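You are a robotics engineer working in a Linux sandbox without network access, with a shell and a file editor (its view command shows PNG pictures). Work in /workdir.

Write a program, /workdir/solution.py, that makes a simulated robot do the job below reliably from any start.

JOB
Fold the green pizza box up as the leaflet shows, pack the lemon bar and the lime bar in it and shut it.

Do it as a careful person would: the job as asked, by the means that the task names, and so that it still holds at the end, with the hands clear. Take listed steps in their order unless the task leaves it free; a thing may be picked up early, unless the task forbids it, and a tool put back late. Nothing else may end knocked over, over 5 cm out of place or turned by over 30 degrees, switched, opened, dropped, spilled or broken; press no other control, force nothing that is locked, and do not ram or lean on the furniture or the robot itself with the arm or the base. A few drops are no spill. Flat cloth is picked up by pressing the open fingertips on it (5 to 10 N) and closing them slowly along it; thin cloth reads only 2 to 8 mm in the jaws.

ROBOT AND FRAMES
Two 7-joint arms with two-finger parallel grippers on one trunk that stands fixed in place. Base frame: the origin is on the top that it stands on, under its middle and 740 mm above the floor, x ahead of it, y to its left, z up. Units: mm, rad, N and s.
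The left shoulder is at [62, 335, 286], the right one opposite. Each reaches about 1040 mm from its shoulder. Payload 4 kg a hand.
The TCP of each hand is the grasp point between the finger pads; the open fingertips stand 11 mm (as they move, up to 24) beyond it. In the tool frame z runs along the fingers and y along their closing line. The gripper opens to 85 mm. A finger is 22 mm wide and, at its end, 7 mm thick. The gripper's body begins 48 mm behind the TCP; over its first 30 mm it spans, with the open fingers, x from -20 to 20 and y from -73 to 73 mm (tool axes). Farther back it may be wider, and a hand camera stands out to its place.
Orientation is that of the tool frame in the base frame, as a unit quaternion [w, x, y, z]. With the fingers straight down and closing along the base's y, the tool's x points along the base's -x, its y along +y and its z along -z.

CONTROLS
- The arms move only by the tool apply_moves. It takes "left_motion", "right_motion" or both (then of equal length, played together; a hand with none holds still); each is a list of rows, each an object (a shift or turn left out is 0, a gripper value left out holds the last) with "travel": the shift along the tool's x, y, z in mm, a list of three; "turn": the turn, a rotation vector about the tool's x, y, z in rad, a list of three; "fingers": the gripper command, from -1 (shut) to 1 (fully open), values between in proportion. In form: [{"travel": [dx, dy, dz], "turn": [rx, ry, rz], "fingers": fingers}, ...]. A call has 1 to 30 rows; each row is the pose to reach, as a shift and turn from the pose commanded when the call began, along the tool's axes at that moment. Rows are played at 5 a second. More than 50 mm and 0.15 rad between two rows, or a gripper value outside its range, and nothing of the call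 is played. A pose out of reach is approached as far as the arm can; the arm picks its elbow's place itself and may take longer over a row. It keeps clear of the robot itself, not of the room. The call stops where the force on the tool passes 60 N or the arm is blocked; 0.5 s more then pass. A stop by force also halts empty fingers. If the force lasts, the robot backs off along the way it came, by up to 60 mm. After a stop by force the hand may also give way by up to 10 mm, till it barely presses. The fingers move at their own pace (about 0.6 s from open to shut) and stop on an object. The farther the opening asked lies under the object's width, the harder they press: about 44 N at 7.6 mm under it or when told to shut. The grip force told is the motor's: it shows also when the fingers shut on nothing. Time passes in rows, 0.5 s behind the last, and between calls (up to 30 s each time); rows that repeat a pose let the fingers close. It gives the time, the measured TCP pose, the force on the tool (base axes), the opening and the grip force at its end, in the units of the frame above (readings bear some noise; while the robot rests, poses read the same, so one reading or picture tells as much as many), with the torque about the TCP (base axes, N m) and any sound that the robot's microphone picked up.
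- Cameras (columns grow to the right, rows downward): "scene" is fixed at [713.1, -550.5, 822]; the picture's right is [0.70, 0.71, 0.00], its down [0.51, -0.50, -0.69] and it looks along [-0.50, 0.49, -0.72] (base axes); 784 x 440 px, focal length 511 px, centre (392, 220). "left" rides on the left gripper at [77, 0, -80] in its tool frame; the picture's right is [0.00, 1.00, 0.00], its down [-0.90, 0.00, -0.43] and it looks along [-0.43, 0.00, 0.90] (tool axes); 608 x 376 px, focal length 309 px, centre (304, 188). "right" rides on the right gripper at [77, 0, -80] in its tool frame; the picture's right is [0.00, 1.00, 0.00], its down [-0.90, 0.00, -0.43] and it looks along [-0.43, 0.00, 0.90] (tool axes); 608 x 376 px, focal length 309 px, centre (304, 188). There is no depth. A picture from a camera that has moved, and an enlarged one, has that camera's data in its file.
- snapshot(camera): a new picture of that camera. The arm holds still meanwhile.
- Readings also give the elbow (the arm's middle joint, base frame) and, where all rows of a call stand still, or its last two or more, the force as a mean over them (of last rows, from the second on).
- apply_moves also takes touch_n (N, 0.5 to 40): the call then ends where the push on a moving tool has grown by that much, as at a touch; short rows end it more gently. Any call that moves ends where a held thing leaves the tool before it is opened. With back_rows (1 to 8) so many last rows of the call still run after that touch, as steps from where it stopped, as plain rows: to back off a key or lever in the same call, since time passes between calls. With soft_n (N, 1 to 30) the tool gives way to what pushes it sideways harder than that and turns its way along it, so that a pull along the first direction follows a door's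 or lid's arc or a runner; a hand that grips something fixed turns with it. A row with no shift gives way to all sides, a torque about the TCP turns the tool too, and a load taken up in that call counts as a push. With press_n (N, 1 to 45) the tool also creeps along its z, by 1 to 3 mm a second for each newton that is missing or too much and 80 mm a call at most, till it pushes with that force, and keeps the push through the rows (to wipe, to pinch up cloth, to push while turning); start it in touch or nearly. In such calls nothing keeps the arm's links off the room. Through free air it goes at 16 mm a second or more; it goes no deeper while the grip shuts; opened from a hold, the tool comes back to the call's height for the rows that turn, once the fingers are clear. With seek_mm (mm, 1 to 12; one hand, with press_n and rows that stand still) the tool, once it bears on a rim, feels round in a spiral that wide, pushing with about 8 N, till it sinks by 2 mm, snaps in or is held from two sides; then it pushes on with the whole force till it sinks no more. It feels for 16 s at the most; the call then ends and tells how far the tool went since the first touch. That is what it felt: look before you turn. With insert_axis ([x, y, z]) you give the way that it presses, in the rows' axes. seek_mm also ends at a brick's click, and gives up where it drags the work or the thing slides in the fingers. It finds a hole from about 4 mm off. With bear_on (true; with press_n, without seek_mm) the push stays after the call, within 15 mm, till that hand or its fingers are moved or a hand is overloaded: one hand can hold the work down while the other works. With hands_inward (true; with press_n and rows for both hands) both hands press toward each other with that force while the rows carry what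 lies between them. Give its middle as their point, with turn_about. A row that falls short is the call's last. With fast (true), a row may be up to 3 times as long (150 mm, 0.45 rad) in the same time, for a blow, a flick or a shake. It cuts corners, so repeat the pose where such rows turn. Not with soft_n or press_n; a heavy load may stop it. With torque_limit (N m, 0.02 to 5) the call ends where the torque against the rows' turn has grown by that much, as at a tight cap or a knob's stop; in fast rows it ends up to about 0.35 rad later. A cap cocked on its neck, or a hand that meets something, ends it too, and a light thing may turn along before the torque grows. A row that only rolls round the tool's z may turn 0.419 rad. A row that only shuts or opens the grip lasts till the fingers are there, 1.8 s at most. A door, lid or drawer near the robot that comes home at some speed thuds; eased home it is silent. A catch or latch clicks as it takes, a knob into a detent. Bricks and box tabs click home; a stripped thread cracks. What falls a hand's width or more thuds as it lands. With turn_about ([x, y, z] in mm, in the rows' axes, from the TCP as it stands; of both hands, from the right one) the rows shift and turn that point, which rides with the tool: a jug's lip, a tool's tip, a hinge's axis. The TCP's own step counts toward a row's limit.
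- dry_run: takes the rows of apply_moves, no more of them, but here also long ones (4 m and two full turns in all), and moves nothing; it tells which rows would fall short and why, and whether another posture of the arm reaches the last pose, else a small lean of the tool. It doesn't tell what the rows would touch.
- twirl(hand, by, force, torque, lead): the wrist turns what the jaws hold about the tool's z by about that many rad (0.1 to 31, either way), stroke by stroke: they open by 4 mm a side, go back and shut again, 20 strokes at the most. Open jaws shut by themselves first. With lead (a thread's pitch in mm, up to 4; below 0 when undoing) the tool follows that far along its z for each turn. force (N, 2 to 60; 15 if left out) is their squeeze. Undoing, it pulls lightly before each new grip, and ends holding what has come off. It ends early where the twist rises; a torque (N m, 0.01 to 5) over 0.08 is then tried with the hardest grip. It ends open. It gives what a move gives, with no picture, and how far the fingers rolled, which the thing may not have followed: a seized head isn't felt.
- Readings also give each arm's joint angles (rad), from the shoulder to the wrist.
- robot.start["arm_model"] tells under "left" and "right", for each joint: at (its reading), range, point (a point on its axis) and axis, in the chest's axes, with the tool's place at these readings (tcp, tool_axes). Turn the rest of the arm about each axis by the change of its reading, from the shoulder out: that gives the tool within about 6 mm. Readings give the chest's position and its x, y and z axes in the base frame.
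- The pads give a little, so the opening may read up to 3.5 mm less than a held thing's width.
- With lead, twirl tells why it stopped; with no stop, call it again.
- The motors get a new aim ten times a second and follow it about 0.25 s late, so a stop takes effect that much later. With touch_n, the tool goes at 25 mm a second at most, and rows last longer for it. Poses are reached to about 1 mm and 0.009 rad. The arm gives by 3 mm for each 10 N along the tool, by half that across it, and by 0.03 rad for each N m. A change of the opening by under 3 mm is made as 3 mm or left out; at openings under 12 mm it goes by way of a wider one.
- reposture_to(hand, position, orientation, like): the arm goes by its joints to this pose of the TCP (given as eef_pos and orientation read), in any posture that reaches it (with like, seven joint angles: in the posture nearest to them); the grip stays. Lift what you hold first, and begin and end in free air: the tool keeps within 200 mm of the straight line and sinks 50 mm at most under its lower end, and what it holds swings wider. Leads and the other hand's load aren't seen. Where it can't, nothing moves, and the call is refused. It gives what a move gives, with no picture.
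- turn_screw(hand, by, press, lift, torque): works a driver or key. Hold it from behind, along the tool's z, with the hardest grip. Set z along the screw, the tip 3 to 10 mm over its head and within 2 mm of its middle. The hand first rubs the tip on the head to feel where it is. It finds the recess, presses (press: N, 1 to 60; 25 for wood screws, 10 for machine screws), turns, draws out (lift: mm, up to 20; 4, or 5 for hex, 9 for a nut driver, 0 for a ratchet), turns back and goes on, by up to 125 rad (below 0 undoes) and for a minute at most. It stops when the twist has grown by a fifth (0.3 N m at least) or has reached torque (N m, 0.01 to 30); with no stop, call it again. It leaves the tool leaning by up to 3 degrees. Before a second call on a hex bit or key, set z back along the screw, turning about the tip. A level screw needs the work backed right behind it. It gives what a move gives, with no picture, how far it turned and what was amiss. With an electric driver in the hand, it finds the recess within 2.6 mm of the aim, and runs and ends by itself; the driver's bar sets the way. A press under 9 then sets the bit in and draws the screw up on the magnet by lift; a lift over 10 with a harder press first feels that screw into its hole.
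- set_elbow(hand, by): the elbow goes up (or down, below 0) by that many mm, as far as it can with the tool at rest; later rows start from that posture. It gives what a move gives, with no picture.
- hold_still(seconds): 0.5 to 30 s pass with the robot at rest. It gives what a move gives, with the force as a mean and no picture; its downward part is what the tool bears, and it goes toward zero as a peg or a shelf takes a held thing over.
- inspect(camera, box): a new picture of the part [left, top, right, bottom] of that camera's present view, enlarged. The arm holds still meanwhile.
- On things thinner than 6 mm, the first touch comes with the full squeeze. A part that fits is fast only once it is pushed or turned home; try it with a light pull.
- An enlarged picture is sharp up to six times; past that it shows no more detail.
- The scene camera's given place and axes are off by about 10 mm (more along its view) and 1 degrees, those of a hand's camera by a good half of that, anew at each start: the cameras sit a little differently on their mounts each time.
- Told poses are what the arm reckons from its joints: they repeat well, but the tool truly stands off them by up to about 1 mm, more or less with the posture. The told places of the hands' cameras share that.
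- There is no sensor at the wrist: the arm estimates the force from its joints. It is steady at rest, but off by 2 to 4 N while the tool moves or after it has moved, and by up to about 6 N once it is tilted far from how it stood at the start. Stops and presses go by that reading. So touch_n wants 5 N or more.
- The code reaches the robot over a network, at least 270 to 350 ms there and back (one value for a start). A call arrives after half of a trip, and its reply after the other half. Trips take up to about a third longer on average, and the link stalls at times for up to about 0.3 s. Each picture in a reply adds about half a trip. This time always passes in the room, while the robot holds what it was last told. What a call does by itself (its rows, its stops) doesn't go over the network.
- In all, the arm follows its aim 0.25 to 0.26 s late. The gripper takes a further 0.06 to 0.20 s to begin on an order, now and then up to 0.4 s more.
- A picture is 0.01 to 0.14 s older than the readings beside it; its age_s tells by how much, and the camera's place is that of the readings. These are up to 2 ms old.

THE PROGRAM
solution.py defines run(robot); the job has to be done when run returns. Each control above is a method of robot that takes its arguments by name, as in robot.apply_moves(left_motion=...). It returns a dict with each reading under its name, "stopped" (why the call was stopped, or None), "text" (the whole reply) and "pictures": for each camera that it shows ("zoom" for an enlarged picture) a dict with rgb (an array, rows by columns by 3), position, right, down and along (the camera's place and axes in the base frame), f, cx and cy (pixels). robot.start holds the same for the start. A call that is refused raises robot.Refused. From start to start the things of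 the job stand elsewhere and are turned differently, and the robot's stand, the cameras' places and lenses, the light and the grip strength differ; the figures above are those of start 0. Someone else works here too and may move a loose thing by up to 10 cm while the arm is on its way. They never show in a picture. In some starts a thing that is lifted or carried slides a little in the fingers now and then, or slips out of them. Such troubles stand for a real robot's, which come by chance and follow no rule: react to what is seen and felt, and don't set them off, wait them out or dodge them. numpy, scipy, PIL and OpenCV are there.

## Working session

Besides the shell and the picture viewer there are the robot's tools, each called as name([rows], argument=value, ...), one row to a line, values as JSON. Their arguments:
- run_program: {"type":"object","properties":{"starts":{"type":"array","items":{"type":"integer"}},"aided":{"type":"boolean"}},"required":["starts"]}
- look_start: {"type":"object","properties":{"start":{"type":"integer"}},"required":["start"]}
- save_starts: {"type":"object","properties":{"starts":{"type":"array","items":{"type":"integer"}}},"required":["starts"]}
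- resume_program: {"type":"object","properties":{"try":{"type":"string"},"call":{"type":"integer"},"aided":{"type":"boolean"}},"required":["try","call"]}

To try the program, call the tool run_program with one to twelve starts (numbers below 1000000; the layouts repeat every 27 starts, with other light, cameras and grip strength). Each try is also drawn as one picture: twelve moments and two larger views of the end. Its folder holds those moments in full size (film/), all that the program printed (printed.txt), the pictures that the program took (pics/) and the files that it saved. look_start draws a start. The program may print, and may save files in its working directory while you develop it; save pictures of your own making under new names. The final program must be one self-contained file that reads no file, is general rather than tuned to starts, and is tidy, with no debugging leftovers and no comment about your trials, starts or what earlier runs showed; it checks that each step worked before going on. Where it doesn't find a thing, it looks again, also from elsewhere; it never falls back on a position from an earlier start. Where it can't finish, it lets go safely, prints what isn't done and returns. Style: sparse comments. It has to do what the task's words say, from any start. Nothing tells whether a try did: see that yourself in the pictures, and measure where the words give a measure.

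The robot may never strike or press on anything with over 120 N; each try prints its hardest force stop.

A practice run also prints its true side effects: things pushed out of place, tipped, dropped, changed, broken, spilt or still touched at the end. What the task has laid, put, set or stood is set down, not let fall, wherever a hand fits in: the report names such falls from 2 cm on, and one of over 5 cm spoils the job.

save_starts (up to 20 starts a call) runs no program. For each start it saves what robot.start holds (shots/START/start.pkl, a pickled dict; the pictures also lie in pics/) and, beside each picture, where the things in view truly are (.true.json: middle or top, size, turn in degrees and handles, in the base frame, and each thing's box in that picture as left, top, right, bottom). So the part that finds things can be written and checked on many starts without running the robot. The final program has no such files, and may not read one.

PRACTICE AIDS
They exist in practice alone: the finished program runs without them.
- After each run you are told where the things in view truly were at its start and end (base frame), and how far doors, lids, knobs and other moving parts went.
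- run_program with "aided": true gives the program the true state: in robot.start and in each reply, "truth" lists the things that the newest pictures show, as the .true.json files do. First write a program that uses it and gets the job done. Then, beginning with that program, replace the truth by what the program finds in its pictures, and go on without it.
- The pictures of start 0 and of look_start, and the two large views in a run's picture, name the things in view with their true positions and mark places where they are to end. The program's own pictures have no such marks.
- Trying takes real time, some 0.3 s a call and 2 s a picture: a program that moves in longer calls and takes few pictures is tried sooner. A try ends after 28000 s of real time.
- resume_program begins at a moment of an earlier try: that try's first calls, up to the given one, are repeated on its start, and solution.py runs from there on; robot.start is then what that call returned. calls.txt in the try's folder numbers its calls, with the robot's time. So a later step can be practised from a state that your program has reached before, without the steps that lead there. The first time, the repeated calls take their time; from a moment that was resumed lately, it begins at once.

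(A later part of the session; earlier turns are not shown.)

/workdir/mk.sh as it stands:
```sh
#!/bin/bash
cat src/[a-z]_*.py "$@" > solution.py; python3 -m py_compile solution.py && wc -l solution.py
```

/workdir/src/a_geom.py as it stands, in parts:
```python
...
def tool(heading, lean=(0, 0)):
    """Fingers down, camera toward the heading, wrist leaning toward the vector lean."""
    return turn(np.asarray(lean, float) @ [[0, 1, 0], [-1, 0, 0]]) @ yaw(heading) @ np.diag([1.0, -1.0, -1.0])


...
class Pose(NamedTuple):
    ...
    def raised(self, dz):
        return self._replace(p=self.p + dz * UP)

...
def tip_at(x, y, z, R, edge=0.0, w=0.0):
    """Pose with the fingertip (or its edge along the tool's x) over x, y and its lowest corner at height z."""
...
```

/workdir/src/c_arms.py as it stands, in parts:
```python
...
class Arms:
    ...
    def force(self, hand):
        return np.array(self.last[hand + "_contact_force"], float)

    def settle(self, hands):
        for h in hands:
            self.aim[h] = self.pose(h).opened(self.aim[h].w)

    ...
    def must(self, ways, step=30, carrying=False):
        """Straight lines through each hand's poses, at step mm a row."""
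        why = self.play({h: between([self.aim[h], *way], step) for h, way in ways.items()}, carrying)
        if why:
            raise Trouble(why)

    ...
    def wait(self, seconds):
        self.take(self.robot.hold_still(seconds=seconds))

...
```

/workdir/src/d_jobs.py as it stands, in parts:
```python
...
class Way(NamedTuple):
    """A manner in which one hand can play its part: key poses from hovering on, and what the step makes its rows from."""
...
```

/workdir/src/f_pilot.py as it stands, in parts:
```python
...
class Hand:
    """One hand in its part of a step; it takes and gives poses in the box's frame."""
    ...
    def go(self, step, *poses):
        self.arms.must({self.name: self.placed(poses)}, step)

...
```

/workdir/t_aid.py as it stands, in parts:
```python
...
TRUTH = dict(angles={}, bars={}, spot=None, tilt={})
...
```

```bash
cd /workdir && cat src/f_pilot.py | head -c 14000
```

```text
# ---------------------------------------------------------------- finding ways through the room

def sweep(hand, a, b, bulge=0.0):
    """Rows round the shoulder that keep the last joint within its range."""
    def polar(q):
        _, wrist, roll, _ = arm_shape(hand, q.p, q.R)
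        d = wrist - shoulder(hand)
        return np.r_[angle_of(d[0], d[1]), norm(d[:2]), q.p[2], roll, stance(q.R)[1]]

    def poses_at(k):
        course = start + np.outer(k, end - start)
        bearing, out, z, roll = course[:, :4].T
        R = tool(bearing + roll, course[:, 4:])
        p = shoulder(hand)[:2] + toward(bearing, out + bulge * sin(180 * k)).T + WRIST * R[:, :2, 2]
        return np.c_[p, z], R

    start, end = polar(a), polar(b)
    p, R = poses_at(np.linspace(0, 1, 9))
    n = int(8 * max(norm(np.diff(p, axis=0)).max() / 42, norm(turn_of(R[1:] @ R[:-1].swapaxes(1, 2))).max() / 7.6)) + 1
    return [Pose(p, R, b.w) for p, R in zip(*poses_at(np.arange(1, n + 1) / n))]


def bodies(hand, poses):
    return body(hand, np.array([q.p for q in poses]), np.array([q.R for q in poses]), max(q.w for q in poses))


def perches(room, hand):
    """Poses well above the table from which a hand can look on or keep out of the way."""
    bearing, out, z, roll = np.mgrid[-108:109:12, 130:500:60, 240:331:90, -135:136:45].reshape(4, -1)
    p, R = np.c_[shoulder(hand)[:2] + toward(bearing, out).T, z], tool(bearing + roll)
    balls, radii, slack, _ = body(hand, p, R, 0)
    usable = (slack > 25) & ((room.gap(balls) - radii).min(1) > 30)
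    return p[usable], R[usable], balls[usable], radii


class Pilot:
    """Moves the hands between the things; load holds the points of a carried bar in the tool frame."""

    def __init__(self, arms, room):
        self.arms, self.room, self.things, self.load = arms, room, None, {}
        self.perches = {h: perches(room, h) for h in HANDS}

    def gaps(self, hand, poses, others):
        """Room round the arm at each pose; none where the joints can't take it."""
        balls, radii, slack, _ = bodies(hand, poses)
        if hand in self.load:
            balls = np.concatenate([balls, [self.load[hand] @ q.R.T + q.p for q in poses]], 1)
            radii = np.r_[radii, np.zeros(len(self.load[hand]))]
        gap = (np.minimum(self.room.gap(balls), self.things.query(balls, distance_upper_bound=110)[0]) - radii).min(1)
        other, other_radii, _, _ = bodies(OTHER[hand], others)
        return np.where(slack > -4, np.minimum(gap, ball_gap(balls, radii, other, other_radii)), -99)

    def route(self, hand, a, b, other):
        """Rows from a to b that keep clear of everything and of the other hand at its pose, or None."""
        least = min(6, self.gaps(hand, [a, b], [other]).min() - 4)
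        routes = []
        for lift, bulge in itertools.product((None, 0, 30, 60, 110, 180, 260), (0, 70, -50)):
            up, down = (q if lift is None else q.raised(max(a.p[2], b.p[2]) + lift - q.p[2]) for q in (a, b))
            rows = between([a, up], 42) * int(up.p[2] > a.p[2]) + sweep(hand, up, down, bulge) + between([down, b], 42) * int(down.p[2] > b.p[2])
            gaps = self.gaps(hand, rows, [other])
            if gaps.min() > max(least, -20):
                easy = 16 if hand in self.load else 35
                routes.append(((np.clip(1 - gaps / easy, 0, 1) ** 2).sum() + 0.08 * len(rows), rows))
                if lift is None and gaps.min() > easy:
                    break
        return min(routes, key=lambda route: route[0])[1] if routes else None

    def perch(self, hand, sight=None, busy=()):
        """A pose near the present one that sees the points of sight and is clear of the other hand's busy poses."""
        p, R, balls, radii = self.perches[hand]
        now = self.arms.aim[hand]
        roll = arm_shape(hand, p, R)[2] - arm_shape(hand, now.p, now.R)[2]
        cost = (norm(p - now.p) + 3 * abs(roll)) / 2500
        if sight is None:
            cost += abs(SIDE[hand] * p[:, 1] - 520) / 300 + abs(p[:, 0] - 220) / 300 - p[:, 2] / 300
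        else:
            seen = ((sight - p[:, None]) @ R - LENS) @ turn([0, -LENS_TILT, 0])
            up, across = seen[..., 0] / seen[..., 2], seen[..., 1] / seen[..., 2]
            cost += p[:, 2] / 900 - 2 * ((abs(across) < 0.92) & (up < 0.57) & (up > -0.15)).mean(1)
        other, other_radii = bodies(OTHER[hand], busy)[:2] if busy else (np.full((1, 1, 3), 1e4), np.zeros(1))
        for k in np.argsort(cost):
            if ball_gap(balls[k], radii, other, other_radii).min() > 55:
                return Pose(p[k], R[k], now.w if hand in self.load else 0)
        raise Trouble("one hand finds no place clear of the other")

    def legs(self, stops):
        at, legs = dict(self.arms.aim), []
        for hand, goal in stops:
            rows = self.route(hand, at[hand], goal, at[OTHER[hand]])
            if rows is None:
                return None
            legs.append((hand, [at[hand], *rows]))
            at[hand] = goal
        return legs

    def bring(self, goals, free=HANDS):
        """Takes the hands to their goals; free hands may first be sent out of the way."""
        for aside, order in itertools.product(((), ("left",), ("right",), HANDS), itertools.permutations(goals)):
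            legs = set(aside) <= set(free) and self.legs([(h, self.perch(h)) for h in aside] + [(h, goals[h]) for h in order])
            if legs:
                break
        else:
            raise Trouble("there is no clear way for the hands")
        while legs:
            batch = dict([legs.pop(0)])
            if legs and legs[0][0] not in batch and self.apart(dict([*batch.items(), legs[0]])):
                batch.update([legs.pop(0)])
            self.arms.must({h: rows[1:] for h, rows in batch.items()}, 45, carrying=bool(self.load))
        for hand in goals:
            self.arms.settle([hand])
            self.arms.mend_elbow(hand)

    @staticmethod
    def apart(rows):
        n = max(map(len, rows.values()))
        left, right = (bodies(h, rows[h] + rows[h][-1:] * (n - len(rows[h]))) for h in HANDS)
        gaps = ball_gap(*left[:2], *right[:2])
        return gaps.min() > min(30, gaps[0] - 3, gaps[-1] - 3)

    def rise(self, hands):
        tops = {h: self.arms.aim[h].raised(max(HOVER - self.arms.aim[h].p[2], 30)) for h in hands}
        self.arms.must({h: [q] for h, q in tops.items()}, 35)
        self.arms.settle(hands)


class Hand:
    """One hand in its part of a step; it takes and gives poses in the box's frame."""

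    def __init__(self, pilot, name, way, spot):
        self.pilot, self.arms, self.name, self.at, self.spot = pilot, pilot.arms, name, way.at, spot

    def placed(self, poses):
        return [q.placed(self.spot) for q in poses]

    def go(self, step, *poses):
        self.arms.must({self.name: self.placed(poses)}, step)

    def together(self, other, step, poses, other_poses):
        self.arms.must({self.name: self.placed(poses), other.name: self.placed(other_poses)}, step)

    def touch(self, force, step, *poses):
        """Whether the hand met that force on its way."""
        return self.arms.play({self.name: between([self.arms.aim[self.name], *self.placed(poses)], step)}, touch_n=force) is not None

    def pose(self):
        p, R, w = self.arms.pose(self.name)
        return Pose(unplace(p, self.spot), yaw(-self.spot[2]) @ R, self.arms.aim[self.name].w)

    def force(self):
        return self.arms.force(self.name) @ yaw(self.spot[2])

    def travel(self, pose):
        self.pilot.rise([self.name])
        self.pilot.bring({self.name: over(pose).placed(self.spot)}, free=())
        self.go(30, pose)

    def ease_onto(self, pose, depth):
        rows = between([self.arms.aim[self.name], *self.placed([pose.raised(7)])], 28)
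        self.arms.must({self.name: rows + between(self.placed([pose.raised(7), pose.raised(-depth)]), 6)}, 30)

    def hold(self, force, pose=None):
        self.ease_onto(pose or self.at, 6)
        self.arms.bear_on(self.name, force)

    def feel_table(self, at):
        """The height to ask for so that the fingertip just clears the table, felt on the card."""
        self.ease_onto(at(CARD), 4.5)
        return self.pose().p[2] - at(CARD - 0.4).p[2] + 0.2

    def push(self, at, force):
        """How deep to aim for that force."""
        idle, outward, depth = self.force(), at(0).p - at(1).p, 6.0
        for _ in range(3):
            self.go(6, at(depth))
            lack = force - (self.force() - idle) @ outward
            depth += np.clip(lack / 1.5, 0, 6)
            if lack < 3:
                break
        return depth

    def pinch(self):
        self.go(25, self.at)
        self.arms.grip(self.name, 1)
```

```bash
cd /workdir && cat src/g_job.py | head -c 22000; cat t_aid.py | head -c 6000
```

```text
# ---------------------------------------------------------------- the job

BARS = ("lemon", "lime")
SURVEYS = ([((140, 180, 500), 180), ((400, 150, 520), -90), ((330, 200, 460), 0), ((250, 430, 480), 90)],
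           [((200, 600, 500), 90), ((480, 380, 500), 0), ((480, 150, 480), 0), ((230, 150, 560), -90)])


def low_points(shapes, ways, spots):
    """Where the box and the hands come down to a bar's height."""
    points = [box_points(shape, 20) for shape in shapes]
    for way in ways:
        centres, radii = balls_of(between(way.poses, 20))
        low = centres[..., 2] - radii < BAR[2] + 8
        points += [centres[low] + np.outer((low * radii)[low], [*toward(a, 1), 0]) for a in range(0, 360, 90)]
    points = np.vstack(points)
    return place_all(points[points[:, 2] < 45] * [1, 1, 0], np.array(spots)).reshape(-1, 3)


def moved(a, b):
    return norm(a[:2] - b[:2]) + 2 * abs(wrap(a[2] - b[2], 180))


class Job:
    def __init__(self, robot):
        self.arms, self.mounts = Arms(robot), {h: np.zeros(6) for h in HANDS}
        self.order = stages()
        self.left, self.tries = frozenset(itertools.chain(*self.order)), collections.Counter()
        self.pilot, self.spot, self.angles, self.bars, self.packed = None, None, {}, {}, {}

    def work(self):
        self.survey()
        for _ in range(70):
            if not self.left:
                return
            try:
                self.advance()
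            except (Trouble, self.arms.robot.Refused) as trouble:
                self.recover(trouble)

    def recover(self, trouble):
        self.tries["mishaps"] += 1
        if self.tries["mishaps"] > 8 or isinstance(trouble, DeadEnd):
            raise trouble
        self.let_go()
        self.look()

    def advance(self):
        for _, step, station, roles in self.plan.choices(self.left, self.spot, self.bars.values(), bool(self.walls())):
            if station is None:
                return self.pack(step) if isinstance(step, Pack) else self.do(step, roles)
            drag = self.find_drag(station)
            if drag:
                return self.drag(*drag)
        raise DeadEnd("the hands can't get at the box for " + self.plan.pending(self.left)[0].name)

    # ---- looking

    def shoot(self):
        balls = robot_balls(self.arms.last, {h: self.arms.pose(h) for h in HANDS})
        return [View(self.arms.robot.snapshot(camera=h)["pictures"][h], self.mounts[h], balls) for h in HANDS]

    def survey(self):
        arms, views = self.arms, []
        tops = {}
        for h, q in arms.aim.items():
            ups = [q.opened(0).raised(d) for d in range(0, max(1, int(410 - q.p[2])), 10)]
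            tops[h] = [ups[0]] + [u for u in ups if arm_shape(h, u.p, u.R @ yaw(180))[3] > 20][-1:]
        with contextlib.suppress(Trouble):
            arms.must(tops, 45)
        for tour in SURVEYS * 2:
            for point, heading in tour:
                poses = {h: lens_at(np.multiply(point, [1, SIDE[h], 1]), heading * SIDE[h]) for h in HANDS}
                if views:
                    arms.must({h: sweep(h, arms.aim[h], poses[h]) for h in HANDS}, 45)
                else:
                    for h in sorted(HANDS, key=lambda h: SIDE[h] * arms.aim[h].p[1]):
                        arms.reposture(h, poses[h])
                views = views[-11:] + self.shoot()
            if self.make_out(views):
                self.plan = Plan(self.room, self.spot, self.order)
                self.plan.reckon(self.bars.values())
                self.pilot = Pilot(arms, self.room)
                return self.note_things()
        raise DeadEnd("the flat box and both bars were not found")

    def make_out(self, views):
        spot = find_blank(views)
        if spot is None:
            return False
        fit = fit_box(views, spot, {}, mounts=list(self.mounts.values()), reaches=(12, 8, 5, 3, 2, 2))
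        self.spot = np.r_[fit.spot[:2], wrap(fit.spot[2] - 90) + 90]
        self.bars = {name: find_bar(views, name) for name in BARS}
        if fit.share < 0.3 or any(bar is None for bar in self.bars.values()):
            return False
        self.room = Room(views, self.spot, list(self.bars.values()))
        return True

    def note_things(self, without=None):
        bars = [place(bar_points(8), spot) for name, spot in {**self.bars, **self.packed}.items() if name != without]
        self.pilot.things = cKDTree(np.vstack([place(box_points(self.angles, 8), self.spot), *bars]))

    def look(self, step=None):
        pass

    # ---- folding and shifting

    def approach(self, goals, busy=()):
        """Hovers at the goals; tells whether everything still lies as it did."""
        before = [self.spot, *self.bars.values()]
        if len(goals) == 1:
            (hand, goal), = goals.items()
            goals = {**goals, OTHER[hand]: self.pilot.perch(OTHER[hand], place(box_points(self.angles, 60), self.spot), [goal, *busy])}
        self.pilot.bring(goals)
        self.look()
        hovering = all(norm(self.arms.aim[h].p - q.p) < 10 for h, q in goals.items())
        return hovering and len(before) == len(self.bars) + 1 and max(map(moved, before, [self.spot, *self.bars.values()])) < 9

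    def do(self, step, roles):
        if self.tries[step] > 3:
            raise DeadEnd(step.name + " does not work")
        busy = [q.placed(self.spot) for way in roles.values() for q in way.poses]
        if self.make_room(low_points(step.shapes, roles.values(), [self.spot])):
            return
        if self.approach({h: way.poses[0].placed(self.spot) for h, way in roles.items()}, busy):
            self.tries[step] += 1
            try:
                step.perform(self.angles, self.tries[step] - 1, *(Hand(self.pilot, h, way, self.spot) for h, way in roles.items()))
            except Trouble:
                self.let_go()
            self.pilot.rise(roles)
            self.look(step)
            if step.done(self.angles):
                self.left -= {step}

    def walls(self):
        if self.angles.get("lid", 0) > 20:
            return []
        front = ["front"] if self.angles.get("front", 0) > 80 else []
        return front + [side for side in SIDES if abs(self.angles.get(side, 0) - 90) < 9 and not self.packed]

    def find_drag(self, station):
        """Hand, way and the box's spots on a clear course to the station, or None."""
        options, box = [], cKDTree(box_points(self.angles, 8))
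        for early in ((0, 0, 0), (1, 0, 0), (0, 1, 0), (0, 0, 1), (1, 1, 0)):
            corners = [self.spot, np.where(early, station, self.spot), station]
            spots = np.vstack([self.spot] + [np.linspace(a, b, int(moved(a, b) / 14) + 2)[1:] for a, b in zip(corners, corners[1:]) if moved(a, b)])
            gap = box_gap(self.room, [self.angles], spots)
            if gap.min() > min(0, gap[0] - 1):
                for wall, hand in itertools.product(self.walls(), HANDS):
                    for way in pinches(wall):
                        centres, radii = balls_of(way.poses)
                        rolls = arm_shape(hand, place_all(way.at.p, spots), yaw(spots[:, 2]) @ way.at.R)[2]
                        if np.ptp(rolls) < 180 and (box.query(centres[:, 6:])[0] - radii[6:]).min() > 2:
                            cost = way_cost(self.room, hand, way, spots)[0].max() + len(spots) / 10 + float(strain(max(gap.min(), 0), 15))
                            options.append((cost, hand, way, spots))
        cost, *drag = min(options, key=lambda option: option[0], default=[np.inf])
        return drag if cost < np.inf else None

    def drag(self, hand, way, spots):
        grip = way.at.opened(1).raised(1)
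        if self.make_room(low_points([self.angles], [way], spots)):
            return
        if self.approach({hand: way.poses[0].placed(self.spot)}, [grip.placed(spot) for spot in spots[::3]] + [grip.placed(spots[-1])]):
            Hand(self.pilot, hand, way, self.spot).pinch()
            spots = spots + np.linspace(self.spot - spots[0], 0, len(spots))
            self.arms.must({hand: [grip.placed(spot) for spot in spots]}, 20)
            self.spot = spots[-1]
            self.arms.grip(hand, way.at.w)
            self.pilot.rise([hand])
            self.look()

    # ---- the bars

    def make_room(self, points):
        """Puts a bar aside that lies among the points; tells whether there was one."""
        for name, spot in self.bars.items():
            if bar_gap(points, spot).min() < 14:
                self.park(name, points)
                return True
        return False

    def outlook(self):
        """What the steps to come will sweep, and the spots of the tray's slots when they are filled."""
        left, spot, shape, swept, slots = self.left, self.spot, self.angles, [np.zeros((0, 3))], []
        while any(isinstance(step, Pack) for step in left):
            choices = self.plan.choices(left, spot, self.bars.values(), left != self.left or bool(self.walls()))
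            if not choices:
                break
            _, step, station, roles = choices[0]
            if station is not None:
                swept.append(low_points([shape], [], np.linspace(spot, station, 6)))
                spot = station
            swept.append(low_points(step.shapes, roles.values(), [spot]))
            slots += [step.spot(spot)] if isinstance(step, Pack) else []
            left, shape = left - {step}, step.shapes[-1]
        return np.vstack(swept), slots

    def grip_costs(self, spots, lift=0.0, opening=66):
        """For each hand and each way to hold a bar: the cost with the bar at each of the spots."""
        costs = {}
        for hand, (i, way) in itertools.product(HANDS, enumerate(BAR_GRIPS)):
            way = way._replace(poses=[q.raised(lift).opened(opening) for q in way.poses])
            centres, radii = balls_of(way.poses[1:])
            gap = self.pilot.things.query(place_all(centres[0], spots), distance_upper_bound=80)[0] - radii
            costs[hand, i] = way_cost(self.room, hand, way, spots)[0] + strain(gap[:, 4:].min(1), 10) + strain(gap[:, :4].min(1) + 6, 6)
        return costs

    def park(self, name, points):
        """Sets a bar down clear of the points, and if it can be, where it may stay till it is packed."""
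        swept, slots = self.outlook()
        packable = self.packable(slots)
        self.note_things(without=name)
        spots = np.mgrid[-60:500:20, -600:780:20, 0:180:30].reshape(3, -1).T.astype(float)
        spots = spots[self.room.support(spots) > 45]
        outline = place_all(bar_points(25) * [1, 1, 0], spots)
        gap = np.minimum(cKDTree(points).query(outline, distance_upper_bound=60)[0], self.pilot.things.query(outline, distance_upper_bound=60)[0])
        gap = np.minimum.reduce([gap - 24, self.room.gap(outline) - 16, self.room.support(outline) - 16]).min(1)
        spots, outline, gap = spots[gap > 0], outline[gap > 0], gap[gap > 0]
        hindering = cKDTree(swept).query(outline, distance_upper_bound=60)[0].min(1) if len(swept) else 60
        puts, picks = self.grip_costs(spots), self.grip_costs(self.bars[name][None], self.floor(name))
        later = np.min([puts[key] + packable[key] for key in puts], 0)
        base = np.minimum(later, 8) + np.interp(hindering, [20, 45], [4, 0]) + strain(gap, 20) + norm(spots[:, :2] - self.bars[name][:2]) / 250
        costs = {key: base + picks[key] + puts[key] for key in puts}
        key = min(costs, key=lambda key: costs[key].min(initial=np.inf))
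        if costs[key].min(initial=np.inf) == np.inf:
            raise DeadEnd(f"the {name} bar is in the way")
        goal = spots[costs[key].argmin()]
        self.carry(name, *key, lambda: goal, 0)

    def packable(self, slots):
        """The cost of each way to hold a bar, in setting it into the tray."""
        ways = next(step for step in itertools.chain(*self.order) if isinstance(step, Pack)).parts[0]
        return {(h, i): way_cost(self.room, h, BAR_GRIPS[i], np.array(slots))[0].max() if slots else 0 for h in HANDS for i in range(len(ways))}

    def floor(self, name):
        return CARD if (abs(unplace(np.r_[self.bars[name][:2], 0], self.spot)[:2]) < END_Y).all() else 0

    def pack(self, step):
        slot, options = step.spot(self.spot), []
        for name in self.bars:
            self.note_things(without=name)
            picks, puts = self.grip_costs(self.bars[name][None], self.floor(name)), self.grip_costs(slot + [[0, 0, 0], [0, 0, 180]], CARD, 54)
            options += [(picks[key][0] + puts[key][k] + norm(slot[:2] - self.bars[name][:2]) / 400, name, key, k) for key in picks for k in (0, 1)]
        cost, name, key, k = min(options, key=lambda option: option[0])
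        self.tries[step] += 1
        if self.tries[step] > 6:
            raise DeadEnd(step.name + " does not work")
        if cost == np.inf:
            self.park(name, low_points(step.shapes, [], [self.spot]))
        elif self.carry(name, *key, lambda: step.spot(self.spot) + [0, 0, 180 * k], CARD) and step.holds(self.spot, self.bars[name]):
            self.packed[name] = self.bars.pop(name)
            self.left -= {step}

    def carry(self, name, hand, i, goal, floor):
        """Carries a bar low over the table and sets it down; goal gives the spot."""
        arms, pilot, grip = self.arms, self.pilot, BAR_GRIPS[i].at
        self.note_things()
        busy = [q.placed(spot) for spot in (self.bars[name], goal()) for q in BAR_GRIPS[i].poses]
        if not self.approach({hand: over(grip).placed(self.bars[name])}, busy):
            return False
        pick = grip.raised(self.floor(name)).placed(self.bars[name])
        arms.must({hand: [pick.raised(35).opened(grip.w)]}, 30)
        arms.must({hand: [pick]}, 12)
        arms.grip(hand, BAR_HOLD)
        if not 40 < arms.width(hand) < 54 or arms.last[hand + "_gripper_force"] < 1.2:
            raise Trouble(f"the {name} bar was missed")
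        self.note_things(without=name)
        pilot.load = {hand: (np.r_[bar_points(18), bar_points(18) * [1, 1, 0]] - grip.p) @ grip.R}
        self.held = name, hand, pick.opened(BAR_HOLD)
        arms.must({hand: [arms.aim[hand].raised(18)]}, 10, carrying=True)
        put = grip.opened(BAR_HOLD).raised(floor).placed(goal())
        pilot.bring({hand: put.raised(62 if floor else 18)}, free=[OTHER[hand]])
        self.set_down(hand, put)
        self.bars[name] = goal()
        pilot.rise([hand])
        self.look()
        self.plan.reckon(self.bars.values())
        return True

    def set_down(self, hand, pose):
        self.arms.must({hand: [pose.raised(8)]}, 15, carrying=True)
        self.arms.must({hand: [pose]}, 4)
        self.pilot.load = {}
        self.arms.grip(hand, 54)

    def let_go(self):
        arms = self.arms
        if self.pilot and self.pilot.load:
            _, hand, pick = self.held
            with contextlib.suppress(Trouble):
                if arms.last[hand + "_gripper_force"] > 1.2:
                    self.pilot.bring({hand: pick.raised(18)}, free=[OTHER[hand]])
                    self.set_down(hand, pick)
            self.pilot.load = {}
        for h in HANDS:
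            if 0 < arms.aim[h].w < 54:
                arms.grip(h, 32 if arms.aim[h].w < 32 else 54)
        low = [h for h in HANDS if arms.aim[h].p[2] < HOVER - 5]
        if low and self.pilot:
            self.pilot.rise(low)


def run(robot):
    job = Job(robot)
    try:
        job.work()
    except (Trouble, robot.Refused) as trouble:
        print("Stopped:", trouble)
    with contextlib.suppress(Trouble, robot.Refused):
        job.let_go()
    if job.left:
        print("Not done:", ", ".join(dict.fromkeys(step.name for stage in job.order for step in stage if step in job.left)))
    else:
        print("The box is folded, holds both bars and is shut.")


# ---- dev patch: logs, saved views, truth
import pickle, time, traceback
OVERRIDE = True
LOG, SHOTS = [], []
NAMES = {'left side': ('side', -1), 'right side': ('side', 1), 'back wall': 'back', 'front wall': 'front', 'wall top': 'rim', 'inner wall': 'inner', 'lid': 'lid', 'lid flap': 'flap',
         'left lid wing': ('wing', -1), 'right lid wing': ('wing', 1), 'left back ear': ('ear', -1, 1), 'right back ear': ('ear', 1, 1), 'left front ear': ('ear', -1, -1), 'right front ear': ('ear', 1, -1)}
TRUTH = dict(angles={}, bars={}, spot=None, tilt={})
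def short(k): return k if isinstance(k, str) else k[0][0] + ''.join('-+'[v > 0] for v in k[1:])
def label(st): return type(st).__name__ + (' ' + short(st.panel) if hasattr(st, 'panel') else '')
def I(v): return ' '.join(str(int(round(x))) for x in v)
def absorb(r):
    old = dict(TRUTH['angles']), TRUTH['spot'], dict(TRUTH['bars']); o = []
    for t in r.get('truth') or []:
        n = t['name']
        if n == 'green pizza box': TRUTH['spot'] = np.r_[t['centre'][:2], wrap(t['yaw'] - 90) + 90]; TRUTH['tilt']['box'] = t.get('tilt')
        elif n[16:] in NAMES and 'now' in t: TRUTH['angles'][NAMES[n[16:]]] = t['now']
        elif n.endswith(' bar') and n[:-4] in BARS: TRUTH['bars'][n[:-4]] = np.r_[t['centre'][:2], wrap(t['yaw'] - 90, 180)]; TRUTH['tilt'][n] = (t.get('tilt'), t['centre'][2])
    o += [f'{short(k)}={v:.0f}' for k, v in TRUTH['angles'].items() if abs(v - old[0].get(k, 0)) > 0.9]
    if TRUTH['spot'] is not None and (old[1] is None or moved(old[1], TRUTH['spot']) > 0.9): o.append(f"box({I(TRUTH['spot'])})")
    o += [f"{k}({I(v)}){TRUTH['tilt'][k + ' bar']}" for k, v in TRUTH['bars'].items() if k not in old[2] or moved(old[2][k], v) > 1.5]
    return ' '.join(o)
class Spy:
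    def __init__(s, robot): s.r, s.start, s.Refused, s.n = robot, robot.start, robot.Refused, 0; absorb(robot.start)
    def __getattr__(s, name):
        def call(**k):
            r = getattr(s.r, name)(**k); s.n += 1; t = absorb(r)
            o = f"  #{s.n} {r.get('time', 0):.0f}s {name[:5]}"
            if name != 'snapshot':
                for h in HANDS:
                    m = k.get(h + '_motion')
                    o += f" |{h[0]}" + (f"*{len(m)} p({I(r[h + '_eef_pos'])}) w{r[h + '_gripper_width']:.0f}/{r[h + '_gripper_force']:.0f}" if m else '') + f" F({I(r[h + '_contact_force'])})"
                o += ' ' + ' '.join(l[:150] for l in r['text'].split('\n') if l and not l.startswith(('time', 'left_', 'right_', 'chest', 'pictures', 'left joints', 'right joints', 'stops so')))
            if name != 'snapshot' or t: LOG.append(o + (' T: ' + t if t else ''))
            return r
        return call
def spy_on(cls, name, f):
    g = getattr(cls, name)
    def h(self, *a, **k):
        LOG.append(f(self, *a, **k)); flush(); return g(self, *a, **k)
    setattr(cls, name, h)
def flush():
    open('log.txt', 'w').write('\n'.join(LOG) + '\n'); pickle.dump(SHOTS, open('shots.pkl', 'wb'))
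def wayinfo(w):
    q = w.poses[1]; hd, ln = stance(q.R); return f'({I(q.p)}) h{hd:.0f} l({I(ln)})'
spy_on(Job, 'do', lambda s, st, roles: f"DO {label(st)} try{s.tries[st]} box({I(s.spot)}) " + ' '.join(f'{h}:{wayinfo(w)}' for h, w in roles.items()))
spy_on(Job, 'drag', lambda s, h, w, sp: f'DRAG {h} {wayinfo(w)} ({I(sp[0])})->({I(sp[-1])}) n{len(sp)}')
spy_on(Job, 'carry', lambda s, n, h, i, g, f: f'CARRY {n} {h} {i} ({I(s.bars[n])})->({I(g())})')
spy_on(Job, 'recover', lambda s, t: f'TROUBLE {t}')
spy_on(Job, 'let_go', lambda s: 'LETGO ' + traceback.format_exc()[-120:].replace('\n', ' '))
_shoot = Job.shoot
def shoot(self):
    V = _shoot(self)
    SHOTS.append(dict(call=self.arms.robot.n, last={k: v for k, v in self.arms.last.items() if k not in ('pictures', 'truth')}, told=[(v.told, v.f, v.centre) for v in V],
                      mounts={h: m.copy() for h, m in self.mounts.items()}, spot=self.spot, angles=dict(self.angles), bars=dict(self.bars), packed=dict(self.packed),
                      step=getattr(self, 'watching', None), truth=pickle.loads(pickle.dumps(TRUTH))))
    return V
Job.shoot = shoot
_look = Job.look
def look(self, step=None):
    self.watching = step and label(step)
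    if OVERRIDE:
        self.shoot()
        self.spot, self.angles = TRUTH['spot'].copy(), dict(TRUTH['angles'])
        self.bars = {k: TRUTH['bars'][k].copy() for k in self.bars}
        self.note_things()
    else:
        _look(self, step)
    o = 'SEE ' + (label(step) + ' ' + ' '.join(f'{short(k)}={self.angles.get(k, 0):.0f}' for k in step.watch) if step else '')
    if TRUTH['spot'] is not None and not OVERRIDE:
        o += f" err({np.round(self.spot - TRUTH['spot'], 1)}) " + ' '.join(f'{short(k)}:{self.angles.get(k, 0) - v:+.0f}' for k, v in TRUTH['angles'].items() if abs(self.angles.get(k, 0) - v) > 4)
    if step or not OVERRIDE: LOG.append(o)
Job.look = look
_run = run
def run(robot):
    t = time.time()
    try: _run(Spy(robot))
    except Exception: LOG.append(traceback.format_exc()); print(traceback.format_exc(limit=-2)[-300:])
    finally: LOG.append(f'END real {time.time() - t:.0f}s'); flush()
```

```bash
cd /workdir && cat x_base.py | head -c 3000; cat x1.py | head -c 3000; cat lg.sh lx.sh; ls runs | tail -8; cat runs/065*/calls.txt | tail -n 25 | cut -c1-150; cat stub.py | head -c 5000
```

```text
import types
def rig(robot):
    R = Spy(robot); A = Arms(R); R.snapshot(camera='left'); R.snapshot(camera='right')
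    P = Pilot.__new__(Pilot); P.arms = A
    for h in HANDS: A.aim[h] = A.aim[h].opened(0 if A.width(h) < 3 else round(A.width(h)))
    return R, A, P
def pick(step, part, p, heading, lean=None):
    def d(w):
        q = w.poses[1]; hd, ln = stance(q.R)
        return norm(q.p[:2] - p[:2]) + abs(wrap(hd - heading)) + (0 if lean is None else 3 * norm(ln - lean))
    return min(step.parts[part], key=d)
def experiment(f):
    def run(robot):
        try: f(*rig(robot))
        except Exception: LOG.append(traceback.format_exc()[-400:])
        flush()
    return run

@experiment
def run(R, A, P):
    st = Crease(); spot = TRUTH['spot'].copy()
    hand = Hand(P, 'left', pick(st, 0, np.array([-20, -208]), 90, np.zeros(2)), spot); holder = Hand(P, 'right', pick(st, 1, np.array([-34, 170]), 90, np.array([-10, 0])), spot)
    at = hand.at; E = lambda u, z: at(u - 22, z)
    holder.hold(35)
    hand.go(30, at(115, 15))
    hand.go(10, *[at(108 * cos(a), 80 * sin(a)) for a in (18, 35, 45, 55, 65, 75, 85)], at(1.5, 80))
    hand.go(6, *[at(-1.5 * cos(a) - 28 * sin(a), 52.5 + 28 * cos(a) - 1.5 * sin(a)) for a in range(15, 76, 15)], at(-56, 64))
    for u, z in ((-32, 54), (-22, 49), (-15, 44), (-9, 39), (-4, 34), (0, 30), (3, 28)):
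        hand.go(4, E(u, z))
    A.wait(3)
    hand.go(10, E(-20, 28), E(-38, 45))
    hand.go(20, E(-38, 120))
    st = Roll(); hand = Hand(P, 'left', pick(st, 0, np.array([-35, -140]), 180, np.array([0, -30])), TRUTH['spot'].copy()); at = hand.at
    hand.go(30, over(at(70, 43, 30, 50))); A.settle(['left'])
    hand.go(30, at(70, 43, 30, 50))
    hand.go(10, at(30, 41, 30, 48), at(8, 40, 30, 45))
    for q in (at(7, 40, 25, 39), at(7, 40, 20, 35), at(7, 39, 10, 32), at(6, 33, 0, 26), at(5, 26, 0, 20), at(3, 22, 0, 15)): hand.go(5, q)
    hand.go(4, *[at(0, 20, 0, 7)] * 4)
#!/bin/bash
# lg.sh RUN from-pattern nlines
d=$(ls -d runs/$1 | tail -1)
if [ -z "$2" ]; then grep -v '^  #' $d/log.txt | cut -c1-170; else grep -m1 -A${3:-20} -E "$2" $d/log.txt | cut -c1-${4:-230}; fi
#!/bin/bash
d=$(ls -d runs/$1 | tail -1); tail -n ${2:-30} $d/log.txt | sed -E 's/ +#([0-9]+) [0-9]+s (apply|hold_)/\1/; s/ w0\/[0-9]+//g' | cut -c1-${3:-170}
062_start6
063_start0
063_start15
063_start38
063_start4
063_start41
064_start38
065_start38
208 447.6 s apply_moves
209 449.4 s apply_moves
210 451.0 s apply_moves
211 455.1 s apply_moves
212 458.9 s apply_moves
213 460.3 s apply_moves
214 461.7 s apply_moves
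215 463.1 s apply_moves
216 464.2 s apply_moves
217 465.4 s apply_moves
218 466.7 s apply_moves
219 467.7 s apply_moves
220 471.4 s hold_still
221 473.5 s apply_moves
222 475.1 s apply_moves
223 478.5 s apply_moves
224 479.9 s apply_moves
225 482.1 s apply_moves
226 483.1 s apply_moves
227 484.7 s apply_moves
228 486.4 s apply_moves
229 487.6 s apply_moves
230 488.8 s apply_moves
231 490.3 s apply_moves
232 491.9 s apply_moves
# kinematic dry run of the executor on the surveyed rooms
exec(open('t4.py').read().split("if __name__")[0])
import traceback
class Stub:
    class Refused(Exception): pass
    def __init__(s):
        s.q={h:lens_at(np.multiply((250,430,480),[1,SIDE[h],1]),90*SIDE[h]) for h in HANDS}; s.t=0; s.calls=0; s.start=s.reply(); s.minslack=99
    def reply(s):
        r=dict(text='heard: click, click',stopped=None,time=s.t)
        for h,q in s.q.items():
            x,y,z,w=Rotation.from_matrix(q.R).as_quat()
            r.update({h+'_eef_pos':q.p+[0,0,4]*np.array(q.p[2]<23.5),h+'_orientation':[w,x,y,z],h+'_gripper_width':q.w+3*(q.w==41),h+'_gripper_force':3,h+'_contact_force':[0,0,0],h+'_elbow':arm_shape(h,q.p,q.R)[0]})
        return r
    def apply_moves(s,**k):
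        for h in HANDS:
            rows=k.get(h+'_motion')
            if rows:
                assert len(rows)<=30; p,R,_=s.q[h]; a=s.q[h]
                for r in rows:
                    b=Pose(p+R@r['travel'],R@turn(np.degrees(r['turn'])),round((r['fingers']+1)*42.5,3))
                    assert norm(b.p-a.p)<=50 and norm(turn_of(a.R.T@b.R))<8.55,(norm(b.p-a.p),norm(turn_of(a.R.T@b.R))); a=b
                    s.minslack=min(s.minslack,arm_shape(h,b.p,b.R)[3])
                s.q[h]=b; n=len(rows)
        s.t+=n/5+.9; s.calls+=1; return s.reply()
    def hold_still(s,seconds): s.t+=seconds+.4; return s.reply()
def survey(self):
    self.room,self.spot,B=room_of(N); self.bars=dict(zip(BARS,B))
    self.plan=Plan(self.room,self.spot,self.order); self.plan.reckon(self.bars.values()); self.pilot=Pilot(self.arms,self.room); self.note_things()
    self.arms.force=lambda h:np.zeros(3)
def look(self,step=None):
    self.arms.robot.t+=1
    if step:
        a=dict(self.angles); a.update(step.follows(a))
        if isinstance(step,Fold): a[step.panel]={'side':92,'wing':61}.get(step.panel[0],100); a.update(dict.fromkeys(step.ears,-35))
        if isinstance(step,Ear): a[step.panel]=90
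        if isinstance(step,LiftFront): a['front']=19
        if isinstance(step,RaiseBack): a['back']=40
        self.angles=a; out.append(f'{label(step)}')
    self.note_things()
Job.survey,Job.look=survey,look
def wrapm(name,f):
    g=getattr(Job,name)
    def h(self,*a): out.append(f(self,*a)); return g(self,*a)
    setattr(Job,name,h)
wrapm('drag',lambda s,h,w,sp:f'drag{h[0]}{np.round(sp[-1]).astype(int).tolist()}')
wrapm('carry',lambda s,n,h,i,g,f:f'carry:{n},{h[0]}{np.round(s.bars[n]).astype(int).tolist()}>{np.round(g()).astype(int).tolist()}')
wrapm('recover',lambda s,t:f'!!{t}')
for N in map(int,sys.argv[1:]):
    out=[]; t=time.time(); R=Stub()
    try: run(R)
    except Exception: print(traceback.format_exc(limit=-3)[-400:])
    print(N,' '.join(out),f'| robot {R.t:.0f}s calls {R.calls} slack {R.minslack:.0f} cpu {time.time()-t:.0f}',flush=True)
```

```bash
cd /workdir; ./lx.sh '065*' 60 | head -c 5000
```

```text
3 |l F(0 0 -1) |r*7 p(283 -284 26) F(-2 -1 17)  T: s-=90
4 |l F(0 0 -1) |r*5 p(283 -284 26) F(-3 -2 35) 
5 |l*4 p(314 93 39) F(-2 1 1) |r F(-3 -2 35) 
6 |l*16 p(300 -20 105) F(0 3 0) |r F(-3 -2 35)  T: inner=5 rim=6 front=86 box(270 -111 173)
7 |l*15 p(294 -78 89) F(0 1 3) |r F(-3 -1 35)  T: inner=10 rim=69 front=91 e--=92 s+=90
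8 |l*3 p(294 -75 79) F(0 0 2) |r F(-3 -1 35)  T: rim=84 front=86 e--=90
9 |l*3 p(294 -68 76) F(-2 -2 6) |r F(-3 -1 36)  T: rim=94 front=78 e+-=91
10 |l*3 p(295 -65 76) F(-3 -6 12) |r F(-3 -2 36)  T: inner=13 rim=93 e+-=90
11 |l*2 p(296 -63 74) F(-4 -12 16) |r F(-3 -1 35)  T: inner=31 rim=82 lid=2 back=-3
12 |l*2 p(296 -60 67) F(-3 -15 11) |r F(-3 0 35)  T: inner=85 rim=49 lid=4 back=-5 front=83
13 |l*2 p(297 -49 56) F(-1 -7 0) |r F(-2 3 34)  T: inner=114 rim=66 front=90 box(270 -109 173)
14 |l*1 p(297 -49 56) F(-2 -11 2) |r F(-2 3 34)  T: inner=113 rim=67
15 |l F(-2 -11 1) |r F(-2 3 34)  T: inner=110 rim=70
16 |l*6 p(293 -81 70) F(-2 2 1) |r F(-2 3 34)  T: inner=106 rim=73 lid=1 back=-1
17 |l*4 p(292 -82 146) F(0 1 1) |r F(-2 3 34) 
18 |l*12 p(322 26 145) w50/0 F(-1 -1 0) |r F(-2 3 34) 
19 |l*3 p(321 26 73) w50/0 F(-1 0 -1) |r F(-2 3 34) 
20 |l*7 p(314 -33 70) w45/0 F(0 0 -1) |r F(-2 3 35) 
21 |l*1 p(314 -33 69) w39/0 F(2 -1 -1) |r F(-2 2 35) 
22 |l*1 p(314 -34 68) w35/0 F(0 -1 -1) |r F(-2 3 34) 
23 |l*2 p(313 -37 65) w32/0 F(0 1 1) |r F(-2 3 35) 
24 |l*2 p(313 -39 57) w26/0 F(-1 0 -1) |r F(-2 3 35) 
25 |l*2 p(313 -37 50) w20/0 F(-2 0 1) |r F(-2 2 34) 
26 |l*1 p(314 -37 46) w15/0 F(-1 0 1) |r F(-2 2 34) 
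27 |l*4 p(314 -36 46) w10/16 F(-2 1 6) |r F(-2 3 35) 
```

```bash
cd /workdir && cat > x2.py <<'EOF'

@experiment
def run(R, A, P):
    spot = TRUTH['spot'].copy()
    A.must({'right': [A.aim['right'].raised(130)]}, 30); A.settle(['right'])
    press = lambda z: tip_at(0, -76.5, z, tool(180))
    hand = Hand(P, 'left', Way([], None, 0), spot)
    hand.go(30, press(120)); A.settle(['left'])
    hand.go(20, press(62))
    for z in (54, 51, 48, 45, 42, 39, 36):
        hand.go(3, press(z))
        if A.heard.count('click') > 1 or hand.force()[2] > 42: break
    hand.go(10, press(70)); A.wait(3)
EOF
./mk.sh t_aid.py x_base.py x2.py
```

```text
1839 solution.py
```

resume_program(try="065_start38", call=222, aided=true)

```text
start 38: the program ran to its end; ended at 490 s after 9 calls; force stops 0; side effects: none; picture: runs/066_start38/film.png
truly, at the start (base frame, mm): green pizza box middle [174.0, -176.0, 2.0], turned 171.0 degrees; lemon bar middle [134.0, 115.0, 10.0], turned 98.0 degrees; green pizza box inside top [174.0, -177.0, 3.0], turned 171.0 degrees; lime bar middle [159.0, 227.0, 10.0], turned -47.0 degrees; green pizza box left side middle [275.0, -191.0, 2.0], turned to -0.0 degrees (shut 90.0, open 0.0); green pizza box left back ear middle [258.0, -297.0, 2.0], turned to 0.0 degrees (shut 90.0, open 0.0); green pizza box left front ear middle [291.0, -85.0, 2.0], turned to -0.0 degrees (shut 90.0, open 0.0); green pizza box left lid wing middle [232.0, -400.0, 2.0], turned to 0.0 degrees (shut 90.0, open 0.0); green pizza box inner wall middle [199.0, -13.0, 2.0], turned to 0.0 degrees (shut 90.0, open 0.0); green pizza box back wall middle [158.0, -282.0, 2.0], turned to -0.0 degrees (shut 90.0, open 0.0)
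truly, at the end (base frame, mm): green pizza box middle [270.0, -111.0, 2.0], turned 172.0 degrees; lemon bar middle [134.0, 115.0, 10.0], turned 98.0 degrees; green pizza box inside top [270.0, -112.0, 3.0], turned 172.0 degrees; lime bar middle [159.0, 227.0, 10.0], turned -47.0 degrees; green pizza box wall top middle [280.0, -33.0, 53.0], turned to 81.9 degrees (shut 90.0, open 0.0); green pizza box inner wall middle [280.0, -37.0, 28.0], turned to 97.2 degrees (shut 90.0, open 0.0); green pizza box front wall middle [281.0, -29.0, 27.0], turned to 89.5 degrees (shut 90.0, open 0.0); green pizza box left front ear middle [327.0, -39.0, 27.0], turned to 89.6 degrees (shut 90.0, open 0.0); green pizza box right side middle [194.0, -101.0, 27.0], turned to 90.3 degrees (shut 90.0, open 0.0); green pizza box left side middle [346.0, -121.0, 27.0], turned to 90.3 degrees (shut 90.0, open 0.0); green pizza box left back ear middle [307.0, -194.0, 27.0], turned to 91.1 degrees (shut 90.0, open 0.0); green pizza box lid middle [242.0, -318.0, 2.0], turned to 0.1 degrees (shut 90.0, open 0.0); green pizza box left lid wing middle [333.0, -333.0, 2.0], turned to 0.6 degrees (shut 90.0, open 0.0); green pizza box back wall middle [256.0, -217.0, 2.0], turned to -0.2 degrees (shut 90.0, open 0.0); green pizza box right back ear middle [212.0, -184.0, 27.0], turned to 86.5 degrees (shut 90.0, open 0.0); green pizza box right lid wing middle [151.0, -309.0, 2.0], turned to 0.2 degrees (shut 90.0, open 0.0)
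truly, parts that move: green pizza box left side turns from 90 (shut) to 0 (open) degrees: -0 at the start, -0 to 90.3 on the way, 90.3 at the end; green pizza box left back ear turns from 90 (shut) to 0 (open) degrees: 0 at the start, 0 to 91.2 on the way, 91.1 at the end; green pizza box left front ear turns from 90 (shut) to 0 (open) degrees: -0 at the start, -0 to 91.7 on the way, 89.6 at the end; green pizza box left lid wing turns from 90 (shut) to 0 (open) degrees: 0 at the start, 0 to 0.6 on the way, 0.6 at the end; green pizza box inner wall turns from 90 (shut) to 0 (open) degrees: 0 at the start, 0 to 113.9 on the way, 97.2 at the end; green pizza box back wall turns from 90 (shut) to 0 (open) degrees: -0 at the start, -5 to 0.1 on the way, -0.2 at the end; green pizza box wall top turns from 90 (shut) to 0 (open) degrees: 0.4 at the start, 0.4 to 94.4 on the way, 81.9 at the end; green pizza box lid turns from 90 (shut) to 0 (open) degrees: -0.1 at the start, -0.1 to 3.9 on the way, 0.1 at the end
```

```bash
cd /workdir && ./lx.sh '066*' 20 | head -c 3000
```

```text
  #1 0s snaps T: e+-=90
3 |l F(0 2 1) |r*5 p(284 -284 146) F(-1 1 0)  T: s+=90 box(270 -111 172)
4 |l*12 p(280 -33 144) F(0 0 0) |r F(-1 1 0) 
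5 |l*3 p(279 -33 86) F(-1 1 0) |r F(-1 2 0) 
6 |l*3 p(279 -33 79) F(-1 1 4) |r F(-1 1 0)  T: rim=76 inner=103
7 |l*1 p(279 -33 78) F(-2 2 8) |r F(-1 2 0) heard: click, click T: rim=82 inner=97
8 |l*2 p(279 -32 94) F(-1 0 1) |r F(-1 2 0) 
9 |l F(0 0 1) |r F(-1 2 0) 
```

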